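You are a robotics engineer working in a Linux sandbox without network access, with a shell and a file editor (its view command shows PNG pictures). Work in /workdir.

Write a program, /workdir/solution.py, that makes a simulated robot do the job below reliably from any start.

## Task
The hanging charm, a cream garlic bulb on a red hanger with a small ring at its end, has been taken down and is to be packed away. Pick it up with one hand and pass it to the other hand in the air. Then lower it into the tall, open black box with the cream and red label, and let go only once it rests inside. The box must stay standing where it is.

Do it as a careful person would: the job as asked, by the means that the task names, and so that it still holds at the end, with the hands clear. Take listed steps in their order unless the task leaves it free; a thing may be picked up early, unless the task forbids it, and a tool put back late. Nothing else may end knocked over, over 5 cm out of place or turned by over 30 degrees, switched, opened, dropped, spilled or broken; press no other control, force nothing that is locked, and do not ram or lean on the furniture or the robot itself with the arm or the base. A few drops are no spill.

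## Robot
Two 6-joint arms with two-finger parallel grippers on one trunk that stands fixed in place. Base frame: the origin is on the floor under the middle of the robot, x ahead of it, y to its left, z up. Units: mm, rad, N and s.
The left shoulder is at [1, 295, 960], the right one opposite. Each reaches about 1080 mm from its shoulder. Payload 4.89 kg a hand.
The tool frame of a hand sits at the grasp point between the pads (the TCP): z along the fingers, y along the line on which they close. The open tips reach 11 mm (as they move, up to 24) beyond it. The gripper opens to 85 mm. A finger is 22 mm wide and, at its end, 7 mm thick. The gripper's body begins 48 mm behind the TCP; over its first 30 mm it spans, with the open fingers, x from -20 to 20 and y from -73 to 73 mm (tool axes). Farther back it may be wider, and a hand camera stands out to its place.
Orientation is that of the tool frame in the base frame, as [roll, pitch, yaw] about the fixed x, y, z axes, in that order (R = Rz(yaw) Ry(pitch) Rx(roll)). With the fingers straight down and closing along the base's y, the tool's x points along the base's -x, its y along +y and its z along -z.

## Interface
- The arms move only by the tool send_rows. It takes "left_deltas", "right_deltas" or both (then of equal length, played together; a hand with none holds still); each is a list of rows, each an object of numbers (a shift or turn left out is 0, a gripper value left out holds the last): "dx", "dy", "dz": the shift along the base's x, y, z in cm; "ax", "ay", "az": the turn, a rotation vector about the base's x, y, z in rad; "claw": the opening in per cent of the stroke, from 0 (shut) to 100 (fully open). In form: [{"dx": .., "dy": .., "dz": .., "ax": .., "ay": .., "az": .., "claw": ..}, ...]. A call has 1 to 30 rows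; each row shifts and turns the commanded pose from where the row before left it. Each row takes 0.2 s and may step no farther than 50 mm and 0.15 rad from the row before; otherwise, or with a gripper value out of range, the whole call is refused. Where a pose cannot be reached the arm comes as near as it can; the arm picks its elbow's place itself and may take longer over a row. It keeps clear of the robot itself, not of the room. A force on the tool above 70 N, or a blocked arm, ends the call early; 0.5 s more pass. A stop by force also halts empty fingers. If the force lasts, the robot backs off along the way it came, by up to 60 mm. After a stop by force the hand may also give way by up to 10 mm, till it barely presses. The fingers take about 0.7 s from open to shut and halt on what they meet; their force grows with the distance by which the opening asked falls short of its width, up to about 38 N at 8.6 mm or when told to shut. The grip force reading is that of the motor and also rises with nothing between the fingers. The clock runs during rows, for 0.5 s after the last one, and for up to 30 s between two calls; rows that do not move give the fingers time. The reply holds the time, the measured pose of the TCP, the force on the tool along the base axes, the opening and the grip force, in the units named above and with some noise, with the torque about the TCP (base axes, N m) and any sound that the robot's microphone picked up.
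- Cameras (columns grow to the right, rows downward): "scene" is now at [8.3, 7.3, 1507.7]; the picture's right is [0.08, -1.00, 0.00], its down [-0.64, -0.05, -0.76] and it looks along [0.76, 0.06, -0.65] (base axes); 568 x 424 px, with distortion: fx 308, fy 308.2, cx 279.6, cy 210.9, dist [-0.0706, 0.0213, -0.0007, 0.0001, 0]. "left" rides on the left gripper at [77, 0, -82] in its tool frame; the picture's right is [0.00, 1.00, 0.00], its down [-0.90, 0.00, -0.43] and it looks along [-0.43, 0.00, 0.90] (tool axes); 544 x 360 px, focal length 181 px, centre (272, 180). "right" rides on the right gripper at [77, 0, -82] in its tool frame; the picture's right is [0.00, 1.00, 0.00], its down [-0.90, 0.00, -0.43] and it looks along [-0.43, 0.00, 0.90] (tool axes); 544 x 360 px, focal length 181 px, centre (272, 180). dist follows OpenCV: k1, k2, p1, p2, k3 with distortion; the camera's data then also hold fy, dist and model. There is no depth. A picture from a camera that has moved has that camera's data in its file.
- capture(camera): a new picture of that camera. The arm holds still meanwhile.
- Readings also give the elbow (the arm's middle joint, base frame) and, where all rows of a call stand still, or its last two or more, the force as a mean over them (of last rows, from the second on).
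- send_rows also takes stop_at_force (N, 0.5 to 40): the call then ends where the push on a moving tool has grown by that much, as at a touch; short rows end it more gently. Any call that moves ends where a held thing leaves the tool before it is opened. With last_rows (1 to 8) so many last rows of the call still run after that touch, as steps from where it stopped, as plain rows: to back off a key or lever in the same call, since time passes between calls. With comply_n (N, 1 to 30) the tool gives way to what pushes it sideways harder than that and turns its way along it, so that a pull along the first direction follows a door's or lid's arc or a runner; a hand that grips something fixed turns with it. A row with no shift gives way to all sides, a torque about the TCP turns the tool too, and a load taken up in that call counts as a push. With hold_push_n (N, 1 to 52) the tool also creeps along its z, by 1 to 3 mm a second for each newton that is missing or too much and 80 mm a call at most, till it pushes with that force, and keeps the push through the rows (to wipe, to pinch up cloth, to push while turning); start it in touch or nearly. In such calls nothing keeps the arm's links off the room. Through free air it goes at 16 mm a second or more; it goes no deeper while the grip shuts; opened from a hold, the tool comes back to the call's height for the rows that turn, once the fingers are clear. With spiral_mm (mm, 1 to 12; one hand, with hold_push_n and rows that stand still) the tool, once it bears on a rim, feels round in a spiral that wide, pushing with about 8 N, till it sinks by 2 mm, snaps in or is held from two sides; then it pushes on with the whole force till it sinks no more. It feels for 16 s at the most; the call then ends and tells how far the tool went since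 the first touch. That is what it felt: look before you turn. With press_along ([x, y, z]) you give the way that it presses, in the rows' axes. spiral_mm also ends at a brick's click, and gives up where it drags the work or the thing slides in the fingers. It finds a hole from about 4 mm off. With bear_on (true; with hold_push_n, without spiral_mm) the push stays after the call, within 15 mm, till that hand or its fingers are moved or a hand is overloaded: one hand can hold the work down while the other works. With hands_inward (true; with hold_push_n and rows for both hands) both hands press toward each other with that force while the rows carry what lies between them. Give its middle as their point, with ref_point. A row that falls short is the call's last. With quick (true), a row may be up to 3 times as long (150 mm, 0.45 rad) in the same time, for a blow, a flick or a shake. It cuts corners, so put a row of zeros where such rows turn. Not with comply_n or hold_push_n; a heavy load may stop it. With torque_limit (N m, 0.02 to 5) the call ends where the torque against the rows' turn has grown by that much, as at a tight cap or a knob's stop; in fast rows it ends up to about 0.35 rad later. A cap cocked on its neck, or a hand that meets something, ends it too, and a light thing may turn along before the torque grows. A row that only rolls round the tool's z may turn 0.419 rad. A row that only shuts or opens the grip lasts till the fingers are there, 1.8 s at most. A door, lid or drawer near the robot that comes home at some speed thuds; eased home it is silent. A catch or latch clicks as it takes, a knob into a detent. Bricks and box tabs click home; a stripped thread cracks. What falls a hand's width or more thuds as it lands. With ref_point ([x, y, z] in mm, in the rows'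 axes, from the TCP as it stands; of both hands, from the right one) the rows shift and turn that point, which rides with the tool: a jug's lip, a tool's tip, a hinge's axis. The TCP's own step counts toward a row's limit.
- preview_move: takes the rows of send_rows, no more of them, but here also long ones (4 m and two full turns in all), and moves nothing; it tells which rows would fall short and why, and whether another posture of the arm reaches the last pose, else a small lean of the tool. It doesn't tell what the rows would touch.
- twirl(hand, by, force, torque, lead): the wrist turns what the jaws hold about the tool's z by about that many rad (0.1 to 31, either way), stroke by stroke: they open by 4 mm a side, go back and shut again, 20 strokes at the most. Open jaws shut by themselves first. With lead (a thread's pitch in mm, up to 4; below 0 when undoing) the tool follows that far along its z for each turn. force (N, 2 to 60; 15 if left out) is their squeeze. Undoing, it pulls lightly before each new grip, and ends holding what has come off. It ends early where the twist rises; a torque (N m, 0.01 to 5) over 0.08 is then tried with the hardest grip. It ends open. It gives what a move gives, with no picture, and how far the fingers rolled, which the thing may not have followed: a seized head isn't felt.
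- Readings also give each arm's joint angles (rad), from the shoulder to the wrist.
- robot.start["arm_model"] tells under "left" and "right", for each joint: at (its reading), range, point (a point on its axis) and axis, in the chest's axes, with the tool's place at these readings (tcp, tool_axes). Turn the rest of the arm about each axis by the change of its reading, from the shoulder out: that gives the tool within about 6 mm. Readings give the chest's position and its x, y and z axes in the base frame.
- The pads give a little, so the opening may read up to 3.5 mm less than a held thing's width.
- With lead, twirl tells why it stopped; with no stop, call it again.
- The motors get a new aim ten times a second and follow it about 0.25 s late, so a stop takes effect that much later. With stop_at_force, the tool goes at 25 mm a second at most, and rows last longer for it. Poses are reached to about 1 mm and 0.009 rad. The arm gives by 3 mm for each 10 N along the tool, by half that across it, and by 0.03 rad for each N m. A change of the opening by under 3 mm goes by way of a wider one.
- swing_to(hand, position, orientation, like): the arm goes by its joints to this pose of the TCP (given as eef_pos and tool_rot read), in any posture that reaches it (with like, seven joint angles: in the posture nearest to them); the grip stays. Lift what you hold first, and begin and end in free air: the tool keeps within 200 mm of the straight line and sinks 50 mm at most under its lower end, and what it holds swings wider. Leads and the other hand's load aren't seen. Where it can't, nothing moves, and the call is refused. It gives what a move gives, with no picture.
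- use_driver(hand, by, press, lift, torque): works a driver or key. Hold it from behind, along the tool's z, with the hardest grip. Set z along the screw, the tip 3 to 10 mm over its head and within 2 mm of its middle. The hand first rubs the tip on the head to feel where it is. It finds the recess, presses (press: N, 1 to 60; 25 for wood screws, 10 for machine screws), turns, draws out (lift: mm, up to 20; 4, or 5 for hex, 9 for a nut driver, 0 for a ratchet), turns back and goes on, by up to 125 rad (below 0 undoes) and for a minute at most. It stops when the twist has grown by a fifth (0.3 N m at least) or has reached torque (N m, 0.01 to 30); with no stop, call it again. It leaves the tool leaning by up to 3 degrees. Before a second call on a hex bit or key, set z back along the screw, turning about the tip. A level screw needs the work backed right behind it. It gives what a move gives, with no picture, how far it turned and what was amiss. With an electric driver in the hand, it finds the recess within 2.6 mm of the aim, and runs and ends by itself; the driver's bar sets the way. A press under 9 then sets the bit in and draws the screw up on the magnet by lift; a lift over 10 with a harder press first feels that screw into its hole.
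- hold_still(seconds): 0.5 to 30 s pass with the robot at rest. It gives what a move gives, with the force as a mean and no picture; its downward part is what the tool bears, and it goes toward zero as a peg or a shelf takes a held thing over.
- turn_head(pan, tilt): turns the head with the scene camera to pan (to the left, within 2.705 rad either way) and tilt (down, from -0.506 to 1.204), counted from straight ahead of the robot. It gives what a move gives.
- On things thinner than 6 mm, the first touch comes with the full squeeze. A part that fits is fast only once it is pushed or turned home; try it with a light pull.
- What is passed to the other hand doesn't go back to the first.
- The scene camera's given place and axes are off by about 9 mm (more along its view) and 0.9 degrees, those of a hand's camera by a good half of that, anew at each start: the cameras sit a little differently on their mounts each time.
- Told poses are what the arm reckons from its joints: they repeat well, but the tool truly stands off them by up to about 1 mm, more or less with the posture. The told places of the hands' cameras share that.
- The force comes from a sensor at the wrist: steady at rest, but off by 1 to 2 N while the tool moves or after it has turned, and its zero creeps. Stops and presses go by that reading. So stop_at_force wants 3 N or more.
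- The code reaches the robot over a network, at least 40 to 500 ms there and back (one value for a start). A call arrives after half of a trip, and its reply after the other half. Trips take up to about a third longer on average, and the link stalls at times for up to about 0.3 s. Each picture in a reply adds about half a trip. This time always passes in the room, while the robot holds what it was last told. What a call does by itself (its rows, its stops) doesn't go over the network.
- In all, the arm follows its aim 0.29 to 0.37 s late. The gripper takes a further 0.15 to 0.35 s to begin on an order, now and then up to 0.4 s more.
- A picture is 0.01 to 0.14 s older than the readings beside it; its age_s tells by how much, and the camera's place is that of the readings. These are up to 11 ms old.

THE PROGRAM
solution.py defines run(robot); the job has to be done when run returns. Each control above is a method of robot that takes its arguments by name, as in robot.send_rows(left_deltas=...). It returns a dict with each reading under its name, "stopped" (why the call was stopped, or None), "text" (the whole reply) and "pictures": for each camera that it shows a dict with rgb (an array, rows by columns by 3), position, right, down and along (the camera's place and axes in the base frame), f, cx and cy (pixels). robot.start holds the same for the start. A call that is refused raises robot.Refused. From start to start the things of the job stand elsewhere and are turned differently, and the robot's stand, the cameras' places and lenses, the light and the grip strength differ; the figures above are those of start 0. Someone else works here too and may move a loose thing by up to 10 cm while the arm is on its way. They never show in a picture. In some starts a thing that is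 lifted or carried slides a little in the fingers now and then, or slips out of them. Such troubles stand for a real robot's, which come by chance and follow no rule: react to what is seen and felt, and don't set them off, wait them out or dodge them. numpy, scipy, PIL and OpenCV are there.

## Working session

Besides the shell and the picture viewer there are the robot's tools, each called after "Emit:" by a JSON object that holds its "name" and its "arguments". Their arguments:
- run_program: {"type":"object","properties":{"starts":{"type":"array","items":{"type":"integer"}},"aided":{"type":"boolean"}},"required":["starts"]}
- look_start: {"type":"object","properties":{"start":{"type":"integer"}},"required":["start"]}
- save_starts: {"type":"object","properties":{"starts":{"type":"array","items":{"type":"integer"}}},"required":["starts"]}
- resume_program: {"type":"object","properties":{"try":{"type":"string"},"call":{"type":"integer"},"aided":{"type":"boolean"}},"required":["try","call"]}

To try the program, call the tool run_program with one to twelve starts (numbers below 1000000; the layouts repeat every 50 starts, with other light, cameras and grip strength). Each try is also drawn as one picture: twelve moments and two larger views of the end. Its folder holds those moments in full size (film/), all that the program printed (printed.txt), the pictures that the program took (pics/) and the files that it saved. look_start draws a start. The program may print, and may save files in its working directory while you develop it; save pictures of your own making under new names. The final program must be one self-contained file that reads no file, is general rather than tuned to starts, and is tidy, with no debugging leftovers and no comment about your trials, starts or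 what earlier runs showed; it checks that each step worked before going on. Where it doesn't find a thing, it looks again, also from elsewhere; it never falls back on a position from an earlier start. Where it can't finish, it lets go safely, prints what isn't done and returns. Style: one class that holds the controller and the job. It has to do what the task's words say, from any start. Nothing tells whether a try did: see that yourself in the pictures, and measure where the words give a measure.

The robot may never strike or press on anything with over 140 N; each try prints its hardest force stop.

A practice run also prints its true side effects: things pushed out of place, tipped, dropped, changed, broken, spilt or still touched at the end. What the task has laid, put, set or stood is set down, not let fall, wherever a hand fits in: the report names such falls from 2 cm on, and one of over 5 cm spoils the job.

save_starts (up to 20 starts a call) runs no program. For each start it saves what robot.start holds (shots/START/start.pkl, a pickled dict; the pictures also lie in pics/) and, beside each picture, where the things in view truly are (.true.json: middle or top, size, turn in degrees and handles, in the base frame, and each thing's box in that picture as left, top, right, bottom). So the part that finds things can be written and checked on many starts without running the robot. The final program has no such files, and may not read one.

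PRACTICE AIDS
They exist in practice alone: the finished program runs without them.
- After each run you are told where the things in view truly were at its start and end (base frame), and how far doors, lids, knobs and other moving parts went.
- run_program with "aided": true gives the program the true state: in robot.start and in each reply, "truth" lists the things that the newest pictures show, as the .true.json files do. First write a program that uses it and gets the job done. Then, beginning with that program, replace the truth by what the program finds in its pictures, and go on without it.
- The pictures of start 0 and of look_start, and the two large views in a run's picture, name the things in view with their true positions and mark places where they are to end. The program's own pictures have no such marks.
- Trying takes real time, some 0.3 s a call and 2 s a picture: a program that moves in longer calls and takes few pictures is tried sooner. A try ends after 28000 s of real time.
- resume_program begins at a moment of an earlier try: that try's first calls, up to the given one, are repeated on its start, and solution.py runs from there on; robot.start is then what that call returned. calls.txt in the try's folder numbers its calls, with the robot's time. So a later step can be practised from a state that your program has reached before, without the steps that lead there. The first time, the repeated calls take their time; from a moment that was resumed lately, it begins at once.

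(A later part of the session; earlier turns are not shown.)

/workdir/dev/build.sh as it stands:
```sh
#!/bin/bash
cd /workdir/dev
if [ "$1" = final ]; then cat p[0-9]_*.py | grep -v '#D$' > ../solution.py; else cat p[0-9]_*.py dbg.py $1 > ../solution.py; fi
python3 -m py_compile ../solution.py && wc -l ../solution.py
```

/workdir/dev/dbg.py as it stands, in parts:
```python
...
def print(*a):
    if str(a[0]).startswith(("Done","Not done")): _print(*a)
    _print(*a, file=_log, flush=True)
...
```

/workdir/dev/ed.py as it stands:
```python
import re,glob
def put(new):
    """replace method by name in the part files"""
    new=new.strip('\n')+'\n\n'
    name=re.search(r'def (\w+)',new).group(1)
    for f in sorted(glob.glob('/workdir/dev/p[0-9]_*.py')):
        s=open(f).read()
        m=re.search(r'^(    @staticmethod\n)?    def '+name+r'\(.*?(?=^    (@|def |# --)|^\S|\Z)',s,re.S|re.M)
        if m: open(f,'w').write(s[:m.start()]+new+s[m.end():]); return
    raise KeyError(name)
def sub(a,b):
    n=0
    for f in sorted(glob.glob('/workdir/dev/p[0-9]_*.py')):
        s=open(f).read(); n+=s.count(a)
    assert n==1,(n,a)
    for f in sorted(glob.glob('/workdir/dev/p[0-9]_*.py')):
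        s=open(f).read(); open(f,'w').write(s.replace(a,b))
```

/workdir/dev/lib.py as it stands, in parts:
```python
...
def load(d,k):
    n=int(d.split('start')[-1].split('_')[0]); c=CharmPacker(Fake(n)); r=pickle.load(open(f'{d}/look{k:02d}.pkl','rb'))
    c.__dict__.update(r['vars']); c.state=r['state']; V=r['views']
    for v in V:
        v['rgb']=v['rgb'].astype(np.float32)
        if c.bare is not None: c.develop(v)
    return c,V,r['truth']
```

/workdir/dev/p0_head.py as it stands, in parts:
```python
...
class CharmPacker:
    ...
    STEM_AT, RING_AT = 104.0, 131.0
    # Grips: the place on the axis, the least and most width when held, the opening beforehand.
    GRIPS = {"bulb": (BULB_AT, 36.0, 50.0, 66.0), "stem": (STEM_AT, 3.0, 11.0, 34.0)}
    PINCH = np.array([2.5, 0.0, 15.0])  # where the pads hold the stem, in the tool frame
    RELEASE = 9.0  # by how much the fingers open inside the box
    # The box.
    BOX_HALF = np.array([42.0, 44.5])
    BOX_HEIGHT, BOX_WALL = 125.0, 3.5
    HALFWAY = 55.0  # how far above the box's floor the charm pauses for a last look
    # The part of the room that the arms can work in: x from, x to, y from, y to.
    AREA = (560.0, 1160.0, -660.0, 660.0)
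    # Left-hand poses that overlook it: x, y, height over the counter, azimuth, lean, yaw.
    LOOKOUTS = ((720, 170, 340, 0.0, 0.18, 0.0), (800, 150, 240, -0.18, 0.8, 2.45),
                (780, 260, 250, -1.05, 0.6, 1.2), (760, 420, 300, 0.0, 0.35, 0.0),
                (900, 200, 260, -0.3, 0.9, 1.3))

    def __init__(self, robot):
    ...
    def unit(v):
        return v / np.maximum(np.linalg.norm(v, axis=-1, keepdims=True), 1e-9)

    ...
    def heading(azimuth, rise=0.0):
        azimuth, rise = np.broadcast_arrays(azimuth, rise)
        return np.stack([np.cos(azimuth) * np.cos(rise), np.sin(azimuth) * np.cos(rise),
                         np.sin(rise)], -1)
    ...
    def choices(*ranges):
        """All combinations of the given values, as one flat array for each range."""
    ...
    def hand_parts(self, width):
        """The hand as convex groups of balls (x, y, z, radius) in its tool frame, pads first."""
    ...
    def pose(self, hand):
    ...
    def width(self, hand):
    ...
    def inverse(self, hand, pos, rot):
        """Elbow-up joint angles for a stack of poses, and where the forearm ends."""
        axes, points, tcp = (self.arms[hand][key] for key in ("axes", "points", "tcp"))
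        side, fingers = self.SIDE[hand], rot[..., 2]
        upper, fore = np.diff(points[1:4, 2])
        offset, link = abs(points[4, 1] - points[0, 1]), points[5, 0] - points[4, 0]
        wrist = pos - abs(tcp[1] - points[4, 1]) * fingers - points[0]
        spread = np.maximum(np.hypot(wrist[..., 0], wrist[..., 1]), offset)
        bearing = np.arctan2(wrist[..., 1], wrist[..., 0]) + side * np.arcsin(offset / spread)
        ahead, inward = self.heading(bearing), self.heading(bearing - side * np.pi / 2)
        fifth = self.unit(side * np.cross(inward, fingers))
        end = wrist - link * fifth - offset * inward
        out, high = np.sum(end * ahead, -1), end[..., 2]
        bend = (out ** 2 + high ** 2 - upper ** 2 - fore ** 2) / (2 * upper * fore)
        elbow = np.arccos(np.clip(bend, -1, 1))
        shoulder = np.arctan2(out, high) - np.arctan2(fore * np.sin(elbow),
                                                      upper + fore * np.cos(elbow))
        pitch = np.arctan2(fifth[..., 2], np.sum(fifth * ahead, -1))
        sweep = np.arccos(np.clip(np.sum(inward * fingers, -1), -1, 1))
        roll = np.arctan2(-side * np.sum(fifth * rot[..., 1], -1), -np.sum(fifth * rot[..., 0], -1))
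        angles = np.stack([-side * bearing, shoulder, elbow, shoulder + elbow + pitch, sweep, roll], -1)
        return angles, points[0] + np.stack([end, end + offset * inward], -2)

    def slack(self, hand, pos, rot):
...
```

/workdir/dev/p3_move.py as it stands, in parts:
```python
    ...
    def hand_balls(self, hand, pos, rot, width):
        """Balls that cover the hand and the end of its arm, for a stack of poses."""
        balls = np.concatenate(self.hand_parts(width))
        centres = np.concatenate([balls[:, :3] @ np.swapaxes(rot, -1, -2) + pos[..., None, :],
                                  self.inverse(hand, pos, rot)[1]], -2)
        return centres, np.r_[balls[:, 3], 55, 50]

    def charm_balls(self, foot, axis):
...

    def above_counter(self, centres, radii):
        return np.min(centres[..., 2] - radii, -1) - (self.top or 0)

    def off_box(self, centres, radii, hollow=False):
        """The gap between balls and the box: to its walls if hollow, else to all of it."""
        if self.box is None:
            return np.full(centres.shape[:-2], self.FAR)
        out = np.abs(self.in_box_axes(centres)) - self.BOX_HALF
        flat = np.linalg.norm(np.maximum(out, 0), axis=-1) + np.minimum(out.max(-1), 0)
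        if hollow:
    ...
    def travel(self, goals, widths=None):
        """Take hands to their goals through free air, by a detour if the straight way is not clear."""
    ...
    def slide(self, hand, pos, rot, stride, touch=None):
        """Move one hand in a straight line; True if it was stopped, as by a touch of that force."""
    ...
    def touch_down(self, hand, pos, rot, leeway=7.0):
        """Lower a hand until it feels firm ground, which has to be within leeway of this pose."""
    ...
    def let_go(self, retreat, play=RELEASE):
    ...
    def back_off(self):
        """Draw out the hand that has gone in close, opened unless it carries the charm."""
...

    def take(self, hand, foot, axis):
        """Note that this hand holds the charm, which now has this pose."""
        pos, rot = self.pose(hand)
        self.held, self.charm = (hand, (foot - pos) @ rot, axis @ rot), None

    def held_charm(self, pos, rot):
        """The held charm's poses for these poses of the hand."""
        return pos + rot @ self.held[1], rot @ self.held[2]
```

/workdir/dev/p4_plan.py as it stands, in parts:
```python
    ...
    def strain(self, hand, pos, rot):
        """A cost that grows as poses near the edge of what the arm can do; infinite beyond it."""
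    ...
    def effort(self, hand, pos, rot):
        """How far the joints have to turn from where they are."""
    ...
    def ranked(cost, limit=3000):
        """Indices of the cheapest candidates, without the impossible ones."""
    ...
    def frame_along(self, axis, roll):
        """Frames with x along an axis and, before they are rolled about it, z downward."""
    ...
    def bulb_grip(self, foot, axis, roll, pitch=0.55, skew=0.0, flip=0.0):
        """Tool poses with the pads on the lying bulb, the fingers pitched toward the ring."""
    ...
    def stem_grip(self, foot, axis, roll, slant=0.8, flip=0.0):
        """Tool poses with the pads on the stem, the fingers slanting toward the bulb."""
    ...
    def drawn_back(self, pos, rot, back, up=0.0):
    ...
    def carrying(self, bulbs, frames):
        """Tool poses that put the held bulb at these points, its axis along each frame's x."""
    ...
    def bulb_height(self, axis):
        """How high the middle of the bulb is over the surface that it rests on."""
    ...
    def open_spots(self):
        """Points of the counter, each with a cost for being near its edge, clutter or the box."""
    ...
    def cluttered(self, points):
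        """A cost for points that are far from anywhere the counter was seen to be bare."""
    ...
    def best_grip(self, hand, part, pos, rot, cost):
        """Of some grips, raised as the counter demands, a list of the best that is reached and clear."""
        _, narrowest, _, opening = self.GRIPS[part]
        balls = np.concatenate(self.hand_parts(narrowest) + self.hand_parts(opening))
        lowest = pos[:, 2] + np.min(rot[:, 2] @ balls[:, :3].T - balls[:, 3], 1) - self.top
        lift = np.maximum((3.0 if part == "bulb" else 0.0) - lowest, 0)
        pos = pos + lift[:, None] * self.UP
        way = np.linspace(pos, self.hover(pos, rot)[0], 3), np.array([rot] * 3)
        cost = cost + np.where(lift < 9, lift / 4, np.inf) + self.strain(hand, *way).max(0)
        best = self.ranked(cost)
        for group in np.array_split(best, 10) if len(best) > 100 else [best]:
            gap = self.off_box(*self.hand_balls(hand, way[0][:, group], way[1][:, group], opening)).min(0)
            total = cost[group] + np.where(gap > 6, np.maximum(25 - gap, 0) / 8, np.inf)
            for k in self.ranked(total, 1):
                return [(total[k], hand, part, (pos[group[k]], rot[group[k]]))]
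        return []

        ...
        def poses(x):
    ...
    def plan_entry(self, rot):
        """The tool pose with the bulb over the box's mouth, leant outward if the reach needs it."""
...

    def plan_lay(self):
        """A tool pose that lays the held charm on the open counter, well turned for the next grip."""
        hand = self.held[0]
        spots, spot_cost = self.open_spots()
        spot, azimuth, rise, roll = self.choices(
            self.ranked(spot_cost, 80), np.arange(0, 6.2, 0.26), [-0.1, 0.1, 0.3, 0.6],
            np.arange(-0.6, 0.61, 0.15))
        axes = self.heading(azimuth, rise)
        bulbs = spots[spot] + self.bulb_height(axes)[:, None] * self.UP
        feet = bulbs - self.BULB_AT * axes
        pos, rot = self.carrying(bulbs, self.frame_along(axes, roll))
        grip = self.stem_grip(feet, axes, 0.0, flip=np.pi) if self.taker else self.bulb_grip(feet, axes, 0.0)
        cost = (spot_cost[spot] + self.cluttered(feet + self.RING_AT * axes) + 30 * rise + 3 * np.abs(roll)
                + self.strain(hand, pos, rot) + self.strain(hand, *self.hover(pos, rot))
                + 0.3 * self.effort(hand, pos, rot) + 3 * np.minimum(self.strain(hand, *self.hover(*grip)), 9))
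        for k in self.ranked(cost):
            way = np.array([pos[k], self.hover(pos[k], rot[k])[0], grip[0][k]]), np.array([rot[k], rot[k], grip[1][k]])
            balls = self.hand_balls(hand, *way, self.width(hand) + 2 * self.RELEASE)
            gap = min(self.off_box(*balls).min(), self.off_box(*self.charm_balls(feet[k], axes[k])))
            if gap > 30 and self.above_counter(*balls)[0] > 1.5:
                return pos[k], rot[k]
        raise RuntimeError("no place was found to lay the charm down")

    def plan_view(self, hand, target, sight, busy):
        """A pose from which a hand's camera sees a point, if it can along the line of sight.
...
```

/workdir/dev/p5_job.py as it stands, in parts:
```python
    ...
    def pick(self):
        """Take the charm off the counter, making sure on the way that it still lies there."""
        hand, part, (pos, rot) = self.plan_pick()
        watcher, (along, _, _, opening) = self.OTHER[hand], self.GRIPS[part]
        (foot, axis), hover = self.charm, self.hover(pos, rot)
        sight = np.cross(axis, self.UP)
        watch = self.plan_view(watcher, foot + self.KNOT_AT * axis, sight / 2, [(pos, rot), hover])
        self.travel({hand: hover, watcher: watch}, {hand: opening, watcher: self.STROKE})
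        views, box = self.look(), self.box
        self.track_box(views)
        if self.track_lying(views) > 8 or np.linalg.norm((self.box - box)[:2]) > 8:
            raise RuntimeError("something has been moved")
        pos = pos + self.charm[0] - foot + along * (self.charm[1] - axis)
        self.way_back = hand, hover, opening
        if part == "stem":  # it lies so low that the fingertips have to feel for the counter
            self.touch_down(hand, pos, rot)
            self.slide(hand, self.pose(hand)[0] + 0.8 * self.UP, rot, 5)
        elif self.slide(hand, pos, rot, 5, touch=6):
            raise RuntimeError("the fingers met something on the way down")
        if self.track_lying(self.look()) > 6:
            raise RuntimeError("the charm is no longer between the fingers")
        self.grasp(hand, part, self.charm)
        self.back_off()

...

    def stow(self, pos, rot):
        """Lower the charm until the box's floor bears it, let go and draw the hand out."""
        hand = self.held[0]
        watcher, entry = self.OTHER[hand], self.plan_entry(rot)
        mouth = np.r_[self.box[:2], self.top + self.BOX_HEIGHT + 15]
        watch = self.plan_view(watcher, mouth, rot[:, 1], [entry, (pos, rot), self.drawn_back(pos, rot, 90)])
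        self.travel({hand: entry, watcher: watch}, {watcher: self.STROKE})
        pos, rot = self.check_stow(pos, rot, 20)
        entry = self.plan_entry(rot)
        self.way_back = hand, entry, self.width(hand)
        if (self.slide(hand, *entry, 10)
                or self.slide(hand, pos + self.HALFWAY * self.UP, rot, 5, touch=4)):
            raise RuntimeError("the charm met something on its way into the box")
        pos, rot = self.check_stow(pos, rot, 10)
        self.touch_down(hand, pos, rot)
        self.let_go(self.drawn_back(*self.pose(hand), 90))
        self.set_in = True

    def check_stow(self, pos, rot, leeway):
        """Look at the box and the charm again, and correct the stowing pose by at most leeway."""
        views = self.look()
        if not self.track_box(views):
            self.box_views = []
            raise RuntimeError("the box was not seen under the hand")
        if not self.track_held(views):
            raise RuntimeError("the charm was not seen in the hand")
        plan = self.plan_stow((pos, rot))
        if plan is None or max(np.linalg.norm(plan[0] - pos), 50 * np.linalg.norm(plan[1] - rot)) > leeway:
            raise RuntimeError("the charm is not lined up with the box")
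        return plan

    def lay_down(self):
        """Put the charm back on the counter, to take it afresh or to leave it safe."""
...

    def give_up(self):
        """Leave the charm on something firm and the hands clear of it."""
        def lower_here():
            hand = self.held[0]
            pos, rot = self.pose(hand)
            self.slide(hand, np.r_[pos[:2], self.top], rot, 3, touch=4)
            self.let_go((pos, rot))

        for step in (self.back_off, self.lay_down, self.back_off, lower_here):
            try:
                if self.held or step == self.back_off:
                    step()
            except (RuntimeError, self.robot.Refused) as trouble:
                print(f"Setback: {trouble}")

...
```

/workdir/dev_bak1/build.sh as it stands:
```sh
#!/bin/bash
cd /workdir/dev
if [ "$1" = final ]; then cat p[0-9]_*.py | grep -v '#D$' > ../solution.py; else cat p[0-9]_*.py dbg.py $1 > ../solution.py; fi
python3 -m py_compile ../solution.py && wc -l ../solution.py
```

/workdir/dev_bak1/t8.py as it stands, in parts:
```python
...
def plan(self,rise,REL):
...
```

```bash
cd /workdir && for n in 54 55 58; do echo "--- $n"; grep -v '^  #\|^look\|^top' runs/008_start$n/log.txt | cut -c1-170; done; echo; grep -v '^look' runs/008_start57/log.txt | sed -n '/== pass/,$p' | cut -c1-420
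```

```text
--- 54
== survey
BOX True [879.81   0.97   1.11] ERR [ 0.8 -1. ] -0.4 [0.39 5.41] [0.06 3.2 ] [0.07 0.95] [0.39 5.41]
FIND [880.3 147.6 956.7] az -85 tilt 97 ERR [0.3 1.6 1.7] 0.6 [0.54 0.61 0.69 0.66 0.38 0.67 0.85 0.82 0.9  0.88 0.7  0.   1.   1.   1.   0.58 1.   0.56] [0.14 0.1  0.   
== pick
pick plans [(np.float64(0.0), 'left', 'bulb'), (np.float64(17.9), 'right', 'bulb')]
BOX True [879.65   0.87   1.12] ERR [ 0.7 -1.1] 0.0 [0.29 0.84] [0.18 0.75] [0.18 0.56] [0.29 0.84] [0.37 6.14]
LYING 1.9 [880.  146.4 955.4] az -86 tilt 96 ERR [0.  0.4 0.4] 0.3 [0.7  0.82 0.65 0.58 1.   1.  ]
LYING 4.1 [878.3 146.2 955.9] az -83 tilt 97 ERR [-1.7  0.2  0.9] 0.7 [0.77 0.81 0.06 0.62 1.   1.  ]
== pass_over
HELD True [ 882.4  169.2 1066.6] az -93 tilt 75 ERR [0.4 2.2 2.6] -0.4 [0.63 0.8  0.68 0.83 1.   0.83] in hand [-0.29 -0.72  8.46] [0.77 0.03 0.64]
HELD True [ 882.3  169.4 1066.6] az -93 tilt 74 ERR [0.3 2.4 2.6] -0.8 [0.65 0.71 0.6  0.4  1.   0.42] in hand [-0.65 -0.68  8.51] [0.77 0.03 0.63]
stow plan 8.2 0.23 [15.97 27.73]
== stow
detour (1, 0)
BOX True [879.65   1.01   1.12] ERR [ 0.7 -1. ] 0.1 [0.33 1.05] [0.12 0.73] [0.07 0.77] [0.33 1.06] [0.36 7.2 ]
HELD True [ 887.1    5.2 1166.2] az 43 tilt 10 ERR [-0.9 -1.8  1.2] -2.3 [0.48 0.61 0.31 0.54 0.5  0.3 ] in hand [ 3.1   0.84 13.11] [ 0.69  0.01 -0.72]
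stow plan 6.9 0.24 [16.06 27.8 ]
BOX True [879.53   1.11   1.12] ERR [ 0.5 -0.9] -0.1 [0.3  1.22] [0.12 0.41] [0.23 0.17] [0.3  1.22] [0.34 6.77]
HELD True [ 892.4    0.1 1071.1] az 42 tilt 17 ERR [-0.6 -1.9  4.1] -1.3 [0.42 0.62 0.   0.54 0.69 0.3 ] in hand [ 4.68  1.31 11.51] [ 0.7  -0.01 -0.71]
stow plan 5.8 0.25 [16.92 27.86]
touch True [-0.05  0.12  3.23] [0.1, 0.2, 0.8]
== search
BOX True [879.98   1.16   1.11] ERR [ 1.  -0.8] -0.2 [0.37 3.2 ] [0.09 1.48] [0.08 1.75] [0.37 3.2 ] [0.34 8.11]
red in box 725.2827212030433
Done: the charm was passed to the other hand and stands in the box.
--- 55
== survey
BOX True [ 906.77 -119.     -0.03] ERR [-0.2  1. ] 0.2 [0.35 5.58] [0.05 3.11] [0.05 3.22] [0.35 5.58]
FIND [879.5  47.3 956.9] az -86 tilt 95 ERR [-0.5  1.3  1.9] -0.7 [0.43 0.56 0.45 0.65 0.37 0.59 0.58 0.72 0.79 0.84 0.8  0.89 1.   1.   1.   1.   1.   1.  ] [0.   0.19 0
== pick
pick plans [(np.float64(0.0), 'left', 'bulb'), (np.float64(6.4), 'right', 'bulb')]
BOX True [ 906.74 -118.93   -0.04] ERR [-0.3  1.1] -0.4 [0.33 0.8 ] [0.18 0.5 ] [0.43 0.23] [0.33 0.8 ] [0.34 6.38]
LYING 2.0 [879.5  48.5 956.2] az -86 tilt 97 ERR [-0.5  2.5  1.2] 0.8 [0.63 0.66 0.8  0.21 1.   1.  ]
LYING 1.5 [879.7  48.8 956.2] az -86 tilt 95 ERR [-0.3  2.8  1.2] -0.7 [0.76 0.63 0.63 0.69 1.   1.  ]
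== pass_over
HELD True [ 881.5   87.3 1068.4] az -89 tilt 75 ERR [-0.5  2.3  2.4] -0.9 [0.64 0.84 0.63 0.6  1.   0.86] in hand [ 1.22 -0.06  9.71] [0.77 0.01 0.64]
HELD True [ 882.2   87.7 1068.9] az -88 tilt 74 ERR [0.2 2.7 2.9] -2.2 [0.65 0.64 0.58 0.41 1.   0.39] in hand [ 0.6  -0.03 10.08] [ 0.79 -0.01  0.62]
stow plan 7.6 0.27 [16.29 27.59]
== stow
detour (3, 0)
BOX True [ 906.76 -119.06   -0.04] ERR [-0.2  0.9] -0.4 [0.38 1.  ] [0.07 1.02] [0.08 1.38] [0.38 1.  ] [0.35 7.38]
HELD True [ 914.2 -129.2 1165.5] az -53 tilt 15 ERR [-2.8  2.8  0.5] -2.3 [0.71 0.54 0.75 0.29 0.5  0.28] in hand [ 2.06 -1.73 14.28] [ 0.69 -0.01 -0.72]
stow plan 7.1 0.27 [16.72 27.61]
BOX True [ 906.61 -119.32   -0.04] ERR [-0.4  0.7] -0.5 [0.37 1.03] [0.08 1.  ] [0.08 0.81] [0.37 1.03] [0.34 6.42]
HELD True [ 913.8 -122.  1069.7] az -22 tilt 10 ERR [-2.2  0.   0.7] -8.9 [0.49 0.61 0.11 0.58 0.47 0.24] in hand [ 0.88 -1.58 12.59] [ 0.61 -0.08 -0.79]
stow plan 7.9 0.25 [10.66 27.04]
touch True [-0.1  -0.08 -1.71] [-0.2, 0.4, 0.3]
== search
BOX True [ 906.47 -119.56   -0.04] ERR [-0.5  0.4] -0.5 [0.38 3.02] [0.08 2.25] [0.06 2.06] [0.38 3.02] [0.35 7.55]
red in box 862.8728345996012
Done: the charm was passed to the other hand and stands in the box.
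--- 58
== survey
BOX True [840.09 -82.32   2.88] ERR [ 0.1 -0.3] 0.1 [0.36 5.5 ] [0.08 1.  ] [0.07 2.5 ] [0.36 5.5 ]
FIND [928.3 146.3 956.9] az -87 tilt 94 ERR [-1.7  0.3  1.9] -1.8 [0.43 0.56 0.54 0.68 0.58 0.61 0.76 0.83 0.81 0.87 0.72 0.82 1.   1.   1.   1.   1.   1.  ] [0.14 0.14 0
== pick
pick plans [(np.float64(0.3), 'left', 'bulb')]
detour (0, 1)
BOX False [840.09 -82.32   2.88] ERR [ 0.1 -0.3] 0.1 [0.33 0.5 ] [0.31 0.31] [0.22 0.53] [0.33 0.5 ]
LYING 3.0 [928.9 147.1 955.5] az -86 tilt 97 ERR [-1.1  1.1  0.5] 0.5 [0.76 0.73 0.69 0.5  1.   1.  ]
LYING 0.9 [929.3 147.1 955.7] az -86 tilt 96 ERR [-0.7  1.1  0.7] 0.3 [0.81 0.72 0.8  0.77 1.   1.  ]
== pass_over
HELD True [ 921.1  126.4 1064.3] az -89 tilt 75 ERR [0.1 0.4 1.3] -1.1 [0.83 0.84 0.68 0.71 1.   0.86] in hand [ 0.31 -0.52 11.08] [0.77 0.   0.64]
HELD True [ 920.9  126.4 1064.9] az -89 tilt 75 ERR [-0.1  0.4  1.9] -1.1 [0.77 0.57 0.64 0.45 1.   0.4 ] in hand [ 0.93 -0.19 10.73] [0.77 0.   0.64]
stow plan 7.5 0.52 [19.43 25.35]
== stow
detour (1, 0)
BOX True [840.12 -82.35  -0.26] ERR [ 0.1 -0.4] 0.2 [0.36 1.52] [0.01 0.55] [0.02 0.8 ] [0.36 1.53] [0.36 7.02]
HELD True [ 856.3  -74.8 1163.9] az 23 tilt 21 ERR [-2.7  0.2  0.9] -1.2 [0.51 0.53 0.85 0.58 0.56 0.29] in hand [ 2.88 -1.59 13.87] [ 0.71  0.03 -0.7 ]
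stow plan 6.8 0.53 [19.96 25.92]
BOX True [840.08 -82.41  -0.26] ERR [ 0.1 -0.4] 0.1 [0.32 1.2 ] [0.07 0.97] [0.07 1.08] [0.32 1.2 ] [0.36 8.22]
HELD True [ 845.4  -75.  1067.3] az 22 tilt 21 ERR [-3.6  0.  -0.7] -0.2 [0.43 0.59 0.   0.54 0.64 0.29] in hand [ 2.4  -1.82 14.54] [ 0.72  0.04 -0.69]
stow plan 6.5 0.54 [20.22 26.5 ]
touch True [-0.36 -0.39  0.39] [0.0, -0.1, 0.9]
== search
BOX True [839.95 -82.54  -0.26] ERR [-0.  -0.5] -0.1 [0.35 3.36] [0.05 3.  ] [0.07 2.14] [0.35 3.36] [0.35 9.55]
red in box 701.7928016071285
Done: the charm was passed to the other hand and stands in the box.

== pass_over
  #18 send_rows t=40.8 L[878.9, 146.8, 1059.5] w43.2 F[-0.1, 0.0, -0.6] R[864.8, 21.9, 1116.6] w34.5 F[1.5, -4.2, -2.2]
HELD True [ 880.    85.7 1051.3] az -88 tilt 89 ERR [-0.   0.7  2.3] -1.4 [0.85 0.79 0.47 0.72 1.   0.83] in hand [-0.75  0.77 11.93] [0.78 0.   0.63]
  #21 send_rows t=47.1 L[878.8, 146.8, 1059.5] w43.2 F[-0.3, 0.1, -0.4] R[877.7, 44.2, 1064.2] w34.5 F[-0.4, -0.4, -0.3]
HELD True [ 879.8   85.7 1050.9] az -88 tilt 88 ERR [-0.2  0.7  1.9] -1.5 [0.85 0.55 0.34 0.59 1.   0.38] in hand [-1.13  0.81 12.24] [0.78 0.   0.63]
  #24 send_rows t=49.8 L[878.6, 146.7, 1059.5] w43.2 F[-0.7, -0.1, -0.8] R[877.8, 44.1, 1064.2] w6.8 F[0.6, -0.3, 0.0]
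  #25 send_rows t=51.6 L[878.6, 146.7, 1059.5] w65.5 F[-0.1, 0.0, -0.1] R[877.7, 44.2, 1064.1] w6.8 F[-0.5, 0.1, 0.2]
  #26 send_rows t=54.5 L[879.0, 185.2, 1105.1] w65.5 F[-0.4, -0.6, -0.1] R[877.7, 44.2, 1064.1] w6.8 F[0.3, -0.5, -0.1]
stow plan 7.7 0.55 [16.49 27.48]
== stow
detour (4, 0)
  #27 send_rows t=61.9 L[655.5, -299.2, 1128.3] w85.2 F[-0.4, -0.1, 1.7] R[790.7, -401.0, 1215.0] w6.8 F[1.3, -1.2, -0.1] right hand out of reach, approached as far as the arm can: row 26 (row 26: the arm would meet the other arm; short by 7.0 mm and 0.0 rad)
RAISE stow an arm fell short of its goal
Setback: an arm fell short of its goal
stow plan 8.0 0.63 [17.05 26.95]
== stow
  #28 send_rows t=63.1 L[655.5, -299.5, 1128.5] w85.2 F[-0.4, 0.2, 1.9] R[791.8, -399.2, 1214.0] w6.8 F[1.0, -1.1, 0.2] left hand out of reach, approached as far as the arm can: row 1 (row 1: the arm would meet the other arm; short by 5.0 mm and 0.0 rad)
RAISE stow an arm fell short of its goal
Setback: an arm fell short of its goal
stow plan 8.1 0.89 [20.41 23.93]
== stow
  #29 send_rows t=64.6 L[652.4, -299.8, 1129.4] w85.2 F[-0.1, -0.6, 2.1] R[794.6, -397.1, 1212.9] w6.8 F[0.8, -1.4, 0.1] left hand out of reach, approached as far as the arm can: row 2 (row 2: the arm would meet the other arm; short by 14.0 mm and 0.0 rad)
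RAISE stow an arm fell short of its goal
Setback: an arm fell short of its goal
== lay_down
RAISE lay_down no place was found to lay the charm down
Setback: no place was found to lay the charm down
== lay_down
RAISE lay_down no place was found to lay the charm down
Setback: no place was found to lay the charm down
== lay_down
RAISE lay_down no place was found to lay the charm down
Setback: no place was found to lay the charm down
== give_up
== lay_down
RAISE lay_down no place was found to lay the charm down
Setback: no place was found to lay the charm down
  #30 send_rows t=75.3 L[652.4, -299.8, 1129.4] w85.2 F[-0.9, -0.6, 2.2] R[794.8, -397.4, 1175.2] w6.8 F[0.6, 0.6, 0.1] stopped in row 15 (right hand): the force on the tool changed by as much as was asked; the commanded pose now lies on the row's line, as far along as the tool got
  #31 send_rows t=77.0 L[652.5, -299.8, 1129.4] w85.2 F[-1.0, -0.6, 2.0] R[794.8, -397.4, 1175.2] w16.0 F[0.4, 0.0, 0.0]
  #32 send_rows t=79.5 L[652.4, -299.8, 1129.4] w85.2 F[-0.6, -0.6, 2.0] R[794.6, -396.7, 1212.6] w16.0 F[0.5, 0.3, -0.1]
Not done: the charm is not in the box.
```

```bash
cd /workdir/dev && cat > e1.py <<'E'
from ed import *
sub('''stack of poses, and where the forearm ends."""''','''stack of poses, and points along the forearm and wrist."""''')
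sub('''        return angles, points[0] + np.stack([end, end + offset * inward], -2)
''','''        bent = upper * (np.sin(shoulder)[..., None] * ahead + np.cos(shoulder)[..., None] * self.UP)
        return angles, points[0] + np.stack([*np.linspace(bent, end, 7), *np.linspace(
            end + 0.5 * offset * inward, end + offset * inward, 2), wrist - 0.5 * link * fifth], -2)
''')
sub('''        """Balls that cover the hand and the end of its arm, for a stack of poses."""''','''        """Balls that cover the hand and its forearm, for a stack of poses."""''')
sub("np.r_[balls[:, 3], 55, 50]","np.r_[balls[:, 3], [55] * 8, 50, 45]")
put('''
    def above_counter(self, centres, radii):
        return np.min(centres[..., 2] - radii, -1) - (self.top or 0)

    def hand_height(self, pos, rot, *widths):
        """How high the lowest part of the hand is over the counter, for a long stack of poses."""
        balls = np.concatenate([part for width in widths for part in self.hand_parts(width)])
        return pos[:, 2] + np.min(rot[:, 2] @ balls[:, :3].T - balls[:, 3], 1) - self.top
''')
sub('''        balls = np.concatenate(self.hand_parts(narrowest) + self.hand_parts(opening))
        lowest = pos[:, 2] + np.min(rot[:, 2] @ balls[:, :3].T - balls[:, 3], 1) - self.top
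        lift = np.maximum((3.0 if part == "bulb" else 0.0) - lowest, 0)
''','''        wanted = 3.0 if part == "bulb" else 0.0
        lift = np.maximum(wanted - self.hand_height(pos, rot, narrowest, opening), 0)
''')
put('''
    def take(self, hand, foot, axis):
        """Note that this hand holds the charm, which now has this pose."""
        pos, rot = self.pose(hand)
        foot, axis = (foot - pos) @ rot, axis @ rot
        if self.width(hand) < self.GRIPS["stem"][2]:  # the flat pads line the stem up
            foot[1] = axis[1] = 0.0
        self.held, self.charm = (hand, foot, self.unit(axis)), None
''')
put('''
    def plan_lay(self):
        """A tool pose that lays the held charm on the open counter, well turned for the next grip."""
        hand = self.held[0]
        opening = self.width(hand) + 2 * self.RELEASE
        spots, spot_cost = self.open_spots()
        spot, azimuth, rise, roll = self.choices(
            self.ranked(spot_cost, 80), np.arange(0, 6.2, 0.26), [-0.1, 0.1, 0.3, 0.6],
            np.arange(-0.6, 0.61, 0.15))
        axes = self.heading(azimuth, rise)
        bulbs = spots[spot] + self.bulb_height(axes)[:, None] * self.UP
        feet = bulbs - self.BULB_AT * axes
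        pos, rot = self.carrying(bulbs, self.frame_along(axes, roll))
        hover = self.hover(pos, rot)
        grip = self.stem_grip(feet, axes, 0.0, flip=np.pi) if self.taker else self.bulb_grip(feet, axes, 0.0)
        cost = (spot_cost[spot] + self.cluttered(feet + self.RING_AT * axes) + 30 * rise + 3 * np.abs(roll)
                + self.strain(hand, pos, rot) + self.strain(hand, *hover) + 0.3 * self.effort(hand, pos, rot)
                + 3 * np.minimum(self.strain(hand, *self.hover(*grip)), 9))
        for k in self.ranked(np.where(self.hand_height(pos, rot, self.width(hand)) > 1, cost, np.inf), 9000):
            gaps = [self.off_box(*self.hand_balls(hand, p[k], r[k], opening)) for p, r in ((pos, rot), hover, grip)]
            if min(*gaps, self.off_box(*self.charm_balls(feet[k], axes[k]))) > 30:
                return pos[k], rot[k]
        raise RuntimeError("no place was found to lay the charm down")
''')
sub('''        sight = np.cross(axis, self.UP)
        watch = self.plan_view(watcher, foot + self.KNOT_AT * axis, sight / 2, [(pos, rot), hover])
''','''        between = 0.7 * (foot + self.KNOT_AT * axis) + 0.3 * np.r_[self.box[:2], self.top]
        watch = self.plan_view(watcher, between, self.UP, [(pos, rot), hover])
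''')
put('''
    def stow(self, pos, rot):
        """Lower the charm until the box's floor bears it, let go and draw the hand out."""
        hand = self.held[0]
        watcher, entry = self.OTHER[hand], self.plan_entry(rot)
        mouth = np.r_[self.box[:2], self.top + self.BOX_HEIGHT + 15]
        watch = self.plan_view(watcher, mouth, rot[:, 1], [entry, (pos, rot), self.drawn_back(pos, rot, 90)])
        self.travel({hand: entry, watcher: watch}, {watcher: self.STROKE})
        pos, rot = self.check_stow(pos, rot)
        entry = self.plan_entry(rot)
        self.way_back = hand, entry, self.width(hand)
        if (self.slide(hand, *entry, 10)
                or self.slide(hand, pos + self.HALFWAY * self.UP, rot, 5, touch=4)):
            raise RuntimeError("the charm met something on its way into the box")
        self.touch_down(hand, pos, rot)
        self.let_go(self.drawn_back(*self.pose(hand), 90))
        self.set_in = True
''')
sub("def check_stow(self, pos, rot, leeway):","def check_stow(self, pos, rot):")
sub("and correct the stowing pose by at most leeway.","and correct the stowing pose if it is nearly right.")
sub("50 * np.linalg.norm(plan[1] - rot)) > leeway:","50 * np.linalg.norm(plan[1] - rot)) > 20:")
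sub("HALFWAY = 55.0  # how far above the box's floor the charm pauses for a last look","HALFWAY = 55.0  # from this far above the box's floor the charm goes straight down")
put('''
    def give_up(self):
        """Leave the charm on the counter, with the hands clear of it."""
        for _ in range(3):
            try:
                self.back_off()
                if self.held:
                    self.lay_down()
            except (RuntimeError, self.robot.Refused) as trouble:
                print(f"Setback: {trouble}")
''')
E
python3 e1.py && ./build.sh; python3 - <<'E'
from lib import *
c,V,T=load('../runs/008_start57',7)
for h in c.HANDS: print(c.state[h+'_elbow'], c.inverse(h,*c.pose(h))[1].round())
E
```

```text
1237 ../solution.py
[380.0, 420.1, 1240.0] [[ 379.  427. 1240.]
 [ 445.  428. 1241.]
 [ 510.  430. 1241.]
 [ 575.  431. 1242.]
 [ 641.  433. 1242.]
 [ 706.  434. 1243.]
 [ 771.  435. 1243.]
 [ 773.  368. 1243.]
 [ 774.  301. 1243.]
 [ 824.  303. 1244.]]
[392.0, -345.9, 1215.1] [[ 393. -353. 1216.]
 [ 457. -340. 1212.]
 [ 521. -328. 1208.]
 [ 585. -315. 1204.]
 [ 649. -302. 1201.]
 [ 713. -289. 1197.]
 [ 777. -276. 1193.]
 [ 764. -211. 1193.]
 [ 750. -145. 1193.]
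 [ 796. -136. 1212.]]
```

Emit:
{"name": "run_program", "arguments": {"starts": [57,7,61,13,15,16,17,18], "aided": true}}

```text
start 57: the program ran to its end; ended at 73 s after 36 calls; force stops 0; side effects: garlic charm is still touched; picture: runs/009_start57/film.png
truly, at the start (base frame, mm): garlic charm middle [880.0, 46.0, 955.0], turned -167.0 degrees; recipe box middle [805.0, -362.0, 1002.0], turned -113.0 degrees
truly, at the end (base frame, mm): garlic charm middle [814.0, -346.0, 1175.0], turned 124.0 degrees; recipe box middle [805.0, -362.0, 1002.0], turned -113.0 degrees; potato masher middle [1090.0, -170.0, 970.0], turned -86.0 degrees
truly, parts that move: kitchen scale tare button slides from 0 (shut) to 2 (open) mm: -0 at the start, -0 to -0 on the way, -0 at the end; utensil drawer slides from 0 (shut) to 360 (open) mm: 0 at the start, 0 to 0 on the way, 0 at the end
Not done: the charm is not in the box.
survey pick pass_over stow !an arm fell short of its goal@60 stow !an arm fell short of its goal@62 stow !an arm fell short of its goal@64 lay_down !an arm fell short of its goal@65 lay_down !an arm fell short of its goal@67 lay_down !an arm fell short of its goal@68 give_up lay_down !an arm fell short of its goal@70 lay_down !an arm fell short of its goal@72 lay_down !an arm fell short of its goal@73

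start 7: the program ran to its end; ended at 182 s after 69 calls; force stops 0; side effects: garlic charm is still touched; picture: runs/009_start7/film.png
truly, at the start (base frame, mm): garlic charm middle [880.0, 46.0, 955.0], turned -167.0 degrees; recipe box middle [805.0, -362.0, 1002.0], turned -113.0 degrees
truly, at the end (base frame, mm): garlic charm middle [793.0, -342.0, 1175.0], turned 144.0 degrees; recipe box middle [805.0, -362.0, 1002.0], turned -113.0 degrees; potato masher middle [1090.0, -170.0, 970.0], turned -86.0 degrees
truly, parts that move: kitchen scale tare button slides from 0 (shut) to 2 (open) mm: -0 at the start, -0 to -0 on the way, -0 at the end; utensil drawer slides from 0 (shut) to 360 (open) mm: 0 at the start, 0 to 0 on the way, 0 at the end
Not done: the charm is not in the box.
survey pick pass_over stow !an arm fell short of its goal@78 stow !an arm fell short of its goal@80 stow !an arm fell short of its goal@83 lay_down pick !something has been moved@113 pick stow !the box was not seen under the hand@150 stow !an arm fell short of its goal@166 stow !a move was stopped on its way@168 stow !an arm fell short of its goal@170 lay_down !an arm fell short of its goal@172 lay_down !an arm fell short of its goal@174 lay_down !an arm fell short of its goal@176 give_up lay_down !an arm fell short of its goal@178 lay_down !an arm fell short of its goal@180 lay_down !an arm fell short of its goal@182

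start 61: the program ran to its end; ended at 86 s after 41 calls; force stops 0; side effects: none; picture: runs/009_start61/film.png
truly, at the start (base frame, mm): garlic charm middle [880.0, 96.0, 955.0], turned -167.0 degrees; recipe box middle [903.0, -312.0, 1002.0], turned -76.0 degrees
truly, at the end (base frame, mm): garlic charm middle [922.0, -325.0, 1014.0], turned 151.0 degrees; recipe box middle [903.0, -312.0, 1002.0], turned -76.0 degrees
truly, parts that move: utensil drawer slides from 0 (shut) to 360 (open) mm: 0 at the start, 0 to 0 on the way, 0 at the end; kitchen scale tare button slides from 0 (shut) to 2 (open) mm: -0 at the start, -0 to -0 on the way, -0 at the end; cutlery drawer slides from 0 (shut) to 360 (open) mm: 0 at the start, 0 to 0 on the way, 0 at the end
Done: the charm was passed to the other hand and stands in the box.
survey pick pass_over stow search

start 13: the program ran to its end; ended at 99 s after 42 calls; force stops 0; side effects: none; picture: runs/009_start13/film.png
truly, at the start (base frame, mm): garlic charm middle [930.0, 96.0, 955.0], turned -167.0 degrees; recipe box middle [918.0, -82.0, 1002.0], turned 79.0 degrees
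truly, at the end (base frame, mm): garlic charm middle [937.0, -66.0, 1014.0], turned -134.0 degrees; recipe box middle [918.0, -82.0, 1002.0], turned 79.0 degrees
truly, parts that move: kitchen scale tare button slides from 0 (shut) to 2 (open) mm: -0 at the start, -0 to -0 on the way, -0 at the end; utensil drawer slides from 0 (shut) to 360 (open) mm: 0 at the start, 0 to 0 on the way, 0 at the end
Done: the charm was passed to the other hand and stands in the box.
survey pick pass_over stow search

start 15: the program ran to its end; ended at 105 s after 44 calls; force stops 0; side effects: none; picture: runs/009_start15/film.png
truly, at the start (base frame, mm): garlic charm middle [930.0, 146.0, 955.0], turned -167.0 degrees; recipe box middle [838.0, -131.0, 1002.0], turned -92.0 degrees
truly, at the end (base frame, mm): garlic charm middle [845.0, -139.0, 1011.0], turned -161.0 degrees; recipe box middle [838.0, -131.0, 1002.0], turned -92.0 degrees
truly, parts that move: kitchen scale tare button slides from 0 (shut) to 2 (open) mm: -0 at the start, -0 to -0 on the way, -0 at the end; utensil drawer slides from 0 (shut) to 360 (open) mm: 0 at the start, 0 to 0 on the way, 0 at the end
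Done: the charm was passed to the other hand and stands in the box.
survey pick !something has been moved@24 pick pass_over stow search

start 16: the program ran to its end; ended at 100 s after 42 calls; force stops 0; side effects: none; picture: runs/009_start16/film.png
truly, at the start (base frame, mm): garlic charm middle [880.0, 146.0, 955.0], turned -167.0 degrees; recipe box middle [868.0, -215.0, 1002.0], turned 164.0 degrees
truly, at the end (base frame, mm): garlic charm middle [878.0, -214.0, 1012.0], turned -101.0 degrees; recipe box middle [868.0, -215.0, 1002.0], turned 164.0 degrees
truly, parts that move: utensil drawer slides from 0 (shut) to 360 (open) mm: 0 at the start, 0 to 0 on the way, 0 at the end; kitchen scale tare button slides from 0 (shut) to 2 (open) mm: -0 at the start, -0 to -0 on the way, -0 at the end; cutlery drawer slides from 0 (shut) to 360 (open) mm: 0 at the start, 0 to 0 on the way, 0 at the end
Done: the charm was passed to the other hand and stands in the box.
survey pick pass_over stow search

start 17: the program ran to its end; ended at 88 s after 41 calls; force stops 0; side effects: none; picture: runs/009_start17/film.png
truly, at the start (base frame, mm): garlic charm middle [930.0, 46.0, 955.0], turned -167.0 degrees; recipe box middle [865.0, -106.0, 1002.0], turned -19.0 degrees
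truly, at the end (base frame, mm): garlic charm middle [872.0, -110.0, 1014.0], turned 97.0 degrees; recipe box middle [865.0, -106.0, 1002.0], turned -19.0 degrees
truly, parts that move: kitchen scale tare button slides from 0 (shut) to 2 (open) mm: -0 at the start, -0 to -0 on the way, -0 at the end; utensil drawer slides from 0 (shut) to 360 (open) mm: 0 at the start, 0 to 0 on the way, 0 at the end
Done: the charm was passed to the other hand and stands in the box.
survey pick pass_over stow search

start 18: the program ran to its end; ended at 96 s after 41 calls; force stops 0; side effects: none; picture: runs/009_start18/film.png
truly, at the start (base frame, mm): garlic charm middle [880.0, 96.0, 955.0], turned -167.0 degrees; recipe box middle [788.0, -221.0, 1002.0], turned 22.0 degrees
truly, at the end (base frame, mm): garlic charm middle [802.0, -215.0, 1014.0], turned 147.0 degrees; recipe box middle [788.0, -221.0, 1002.0], turned 22.0 degrees
truly, parts that move: kitchen scale tare button slides from 0 (shut) to 2 (open) mm: -0 at the start, -0 to -0 on the way, -0 at the end; utensil drawer slides from 0 (shut) to 360 (open) mm: 0 at the start, 0 to 0 on the way, 0 at the end
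Done: the charm was passed to the other hand and stands in the box.
survey pick pass_over stow search
```

```bash
cd /workdir && grep -v '^look' runs/009_start7/log.txt | sed -n '/== stow/,$p' | cut -c1-330 | head -70; grep -v '^  #\|^look\|^top' runs/009_start15/log.txt | cut -c1-170 | head -14
```

```text
== stow
detour (1, 1)
  #31 send_rows t=76.5 L[684.8, -237.6, 1163.6] w85.2 F[4.2, -0.2, -0.9] R[799.5, -270.8, 1216.2] w6.8 F[2.5, -1.2, 1.2]
  #32 send_rows t=77.7 L[681.9, -243.3, 1163.9] w85.2 F[4.0, 0.7, -1.2] R[797.1, -281.7, 1219.8] w6.8 F[2.6, -1.5, 0.9] left hand out of reach, approached as far as the arm can: row 1 (row 1: the arm would meet the other arm; short by 10.0 mm and 0.035 rad)
RAISE stow an arm fell short of its goal
Setback: an arm fell short of its goal
stow plan 7.0 0.58 [17.45 28.13]
== stow
  #33 send_rows t=79.5 L[681.2, -243.9, 1164.0] w85.2 F[3.5, 0.5, -0.8] R[797.6, -287.1, 1218.7] w6.8 F[2.6, -1.4, 1.0] left hand out of reach, approached as far as the arm can: row 2 (row 2: the arm would meet the other arm; short by 4.0 mm and 0.017 rad)
RAISE stow an arm fell short of its goal
Setback: an arm fell short of its goal
stow plan 7.1 0.89 [21.07 24.64]
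== stow
  #34 send_rows t=81.8 L[680.5, -243.8, 1164.2] w85.2 F[4.0, 0.5, -0.6] R[798.0, -292.2, 1218.4] w6.8 F[2.1, -1.9, 1.1] left hand out of reach, approached as far as the arm can: row 3 (row 3: the arm would meet the other arm; short by 4.0 mm and 0.017 rad)
  #35 send_rows t=83.1 L[680.5, -243.7, 1164.2] w85.2 F[3.6, 0.8, -1.0] R[798.0, -292.2, 1218.4] w6.8 F[2.4, -1.6, 1.0] left hand out of reach, approached as far as the arm can: row 1 (row 1: the arm would meet the other arm; short by 4.0 mm and 0.017 rad) right hand out of reach, approached as far as the arm can: row 1 (row 1: 
RAISE stow an arm fell short of its goal
Setback: an arm fell short of its goal
== lay_down
detour (0, 4)
  #36 send_rows t=92.4 L[853.8, 120.8, 1104.5] w85.2 F[0.0, -0.6, -0.1] R[853.4, -99.8, 1024.1] w6.8 F[3.8, -0.6, 0.1]
  #37 send_rows t=96.3 L[853.8, 121.1, 1104.5] w85.2 F[-0.4, -0.8, -0.3] R[873.8, -136.8, 988.0] w6.8 F[-0.4, 0.2, 0.1]
  #38 send_rows t=99.0 L[853.7, 121.1, 1104.5] w85.2 F[-0.2, -1.1, -0.2] R[873.3, -136.6, 981.9] w6.8 F[0.0, -0.2, -0.2] stopped in row 9 (right hand): the force on the tool changed by as much as was asked; the commanded pose now lies on the row's line, as far along as the tool got
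touch True [-0.3   0.27 16.92] [0.0, -0.2, -0.2]
  #39 send_rows t=101.0 L[853.7, 121.1, 1104.5] w85.2 F[-0.3, -0.4, -0.4] R[873.4, -136.8, 982.3] w24.8 F[0.0, -0.4, -0.2]
  #40 send_rows t=104.3 L[853.7, 121.1, 1104.5] w85.2 F[0.0, -0.8, -0.4] R[853.5, -100.2, 1025.1] w24.8 F[0.5, 0.0, -0.5]
== pick
pick plans [(np.float64(1.6), 'right', 'bulb'), (np.float64(-14.9), 'right', 'stem')]
  #41 send_rows t=113.1 L[759.2, 420.1, 1240.0] w85.2 F[3.8, 1.1, -5.3] R[851.2, -95.8, 1037.7] w34.0 F[-2.2, 0.8, 0.1]
BOX True [ 801.67 -358.14    1.14] ERR [-3.3  3.9] -1.6 [0.34 0.75] [0.08 0.88] [0.11 0.48] [0.34 0.75] [0.31 3.34]
LYING 22.5 [ 886.2 -167.6  951.8] az 117 tilt 99 ERR [-0.8  0.4 -2.2] -0.1 [0.53 0.76 0.   0.77 0.49 1.  ]
RAISE pick something has been moved
Setback: something has been moved
== pick
pick plans [(np.float64(1.8), 'right', 'bulb'), (np.float64(-13.6), 'right', 'stem')]
  #44 send_rows t=120.6 L[759.4, 420.0, 1238.9] w85.2 F[3.6, 1.1, -5.7] R[846.4, -88.5, 1018.7] w34.0 F[-2.4, 0.6, 0.5]
BOX False [ 801.67 -358.14    1.14] ERR [-3.3  3.9] -1.6 [0.41 0.47] [0.1  0.48] [0.11 0.47] [0.42 0.47]
LYING 4.1 [ 885.2 -166.4  954.1] az 117 tilt 97 ERR [-1.8  1.6  0.1] -2.4 [0.   0.74 0.   0.7  0.   1.  ]
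  #47 send_rows t=126.5 L[759.4, 419.9, 1238.9] w85.2 F[4.4, 1.4, -6.0] R[865.8, -127.5, 975.8] w34.0 F[-0.2, 0.3, -0.3]
  #48 send_rows t=130.8 L[759.4, 419.9, 1238.9] w85.2 F[3.7, 1.1, -5.3] R[865.9, -127.5, 962.0] w34.0 F[0.2, -0.7, 1.4] stopped in row 17 (right hand): the force on the tool changed by as much as was asked; the commanded pose now lies on the row's line, as far along as the tool got
touch True [ 0.57  0.1  -3.94] [0.2, -0.7, 1.4]
  #49 send_rows t=133.3 L[759.4, 419.9, 1238.9] w85.2 F[3.9, 1.2, -5.3] R[865.9, -127.5, 963.3] w34.0 F[0.3, -0.2, 0.6]
LYING 2.4 [ 886.4 -167.5  952.9] az 118 tilt 98 ERR [-0.6  0.5 -1.1] -1.3 [0.   0.86 0.   0.68 0.   1.  ]
  #52 send_rows t=136.9 L[759.4, 420.0, 1238.9] w85.2 F[4.1, 0.9, -5.4] R[865.9, -127.5, 963.1] w6.8 F[0.5, -0.3, 0.7]
  #53 send_rows t=140.3 L[759.4, 420.0, 1238.9] w85.2 F[4.1, 1.4, -5.1] R[846.6, -88.6, 1018.7] w6.8 F[0.3, -0.9, -0.8]
stow plan 9.2 1.06 [21.28 21.78]
== stow
detour (3, 0)
  #54 send_rows t=148.4 L[751.2, -231.6, 1180.5] w85.2 F[7.8, 1.1, -9.0] R[793.5, -352.3, 1250.0] w6.8 F[0.8, -1.2, -0.5]
  #55 send_rows t=150.5 L[751.5, -231.6, 1180.2] w85.2 F[7.8, 0.8, -9.3] R[820.7, -352.2, 1206.1] w6.8 F[1.0, -1.4, -0.3]
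BOX False [ 801.67 -358.14    1.14] ERR [-3.3  3.9] -1.6 [0.15 1.75] [0.04 0.33] [0.14 0.52] [0.14 1.89]
RAISE stow the box was not seen under the hand
Setback: the box was not seen under the hand
  #58 send_rows t=159.2 L[720.6, 168.5, 1280.2] w85.2 F[3.3, 0.8, -4.8] R[721.6, -169.5, 1279.4] w6.8 F[1.2, -1.9, -0.7]
BOX True [ 801.87 -358.56    1.13] ERR [-3.1  3.4] -2.4 [0.34 1.53] [0.09 1.39] [0.08 1.75] [0.34 1.53] [0.34 1.53]
stow plan 9.1 0.91 [20.7  22.36]
== stow
  #61 send_rows t=166.5 L[566.1, -200.5, 1187.6] w85.2 F[4.8, 1.1, -1.9] R[792.5, -341.3, 1219.4] w6.8 F[2.2, -1.7, -0.1] left hand out of reach, approached as far as the arm can: row 19 (row 19: the arm would meet the other arm; short by 12.0 mm and 0.035 rad)
RAISE stow an arm fell short of its goal
Setback: an arm fell short of its goal
stow plan 8.8 0.86 [18.25 24.88]
== stow
  #62 send_rows t=168.1 L[565.9, -200.5, 1187.6] w85.2 F[4.3, 0.7, -2.2] R[792.7, -341.0, 1219.1] w6.8 F[2.2, -1.8, 0.1] stops so far: 1 stopped in row 2 (left hand): the arm was blocked (arm near the other arm); the commanded pose is now the measured one
RAISE stow a move was stopped on its way
Setback: a move was stopped on its way
stow plan 9.2 0.89 [21.72 21.3 ]
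== stow
  #63 send_rows t=169.8 L[566.0, -200.4, 1187.7] w85.2 F[4.5, 1.4, -2.1] R[793.7, -342.7, 1218.6] w6.8 F[2.4, -1.3, -0.5] left hand out of reach, approached as far as the arm can: row 1 (row 1: the arm would meet the other arm; short by 5.0 mm and 0.017 rad) stops so far: 1
RAISE stow an arm fell short of its goal
Setback: an arm fell short of its goal
== lay_down
== survey
BOX True [ 838.76 -130.29    1.54] ERR [0.8 0.7] 0.2 [0.36 4.95] [0.04 2.86] [0.07 1.03] [0.36 4.94]
FIND [928.  146.5 957.1] az -87 tilt 94 ERR [-2.   0.5  2.1] -1.6 [0.38 0.59 0.53 0.74 0.41 0.64 0.66 0.7  0.7  0.74 0.68 0.76 1.   1.   1.   1.   1.   1.  ] [ 0.31  0.27
== pick
pick plans [(np.float64(0.2), 'left', 'bulb')]
BOX True [ 846.92 -124.04    1.87] ERR [8.9 7. ] 19.4 [0.24 0.8 ] [0.08 1.11] [0.15 0.48] [0.24 0.8 ] [0.24 0.8 ]
LYING 2.6 [929.7 147.1 956.4] az -86 tilt 95 ERR [-0.3  1.1  1.4] -0.6 [0.65 0.8  0.78 0.67 1.   1.  ]
RAISE pick something has been moved
Setback: something has been moved
== pick
pick plans [(np.float64(0.1), 'left', 'bulb')]
BOX True [ 846.52 -124.07    1.87] ERR [8.5 6.9] 19.2 [0.26 0.78] [0.09 1.06] [0.16 0.52] [0.26 0.78] [0.25 1.58]
LYING 0.7 [929.6 147.4 956.7] az -86 tilt 96 ERR [-0.4  1.4  1.7] -0.2 [0.71 0.83 0.78 0.62 1.   1.  ]
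LYING 1.4 [930.2 147.4 955.6] az -86 tilt 96 ERR [0.2 1.4 0.6] -0.0 [0.77 0.82 0.65 0.4  1.   1.  ]
```

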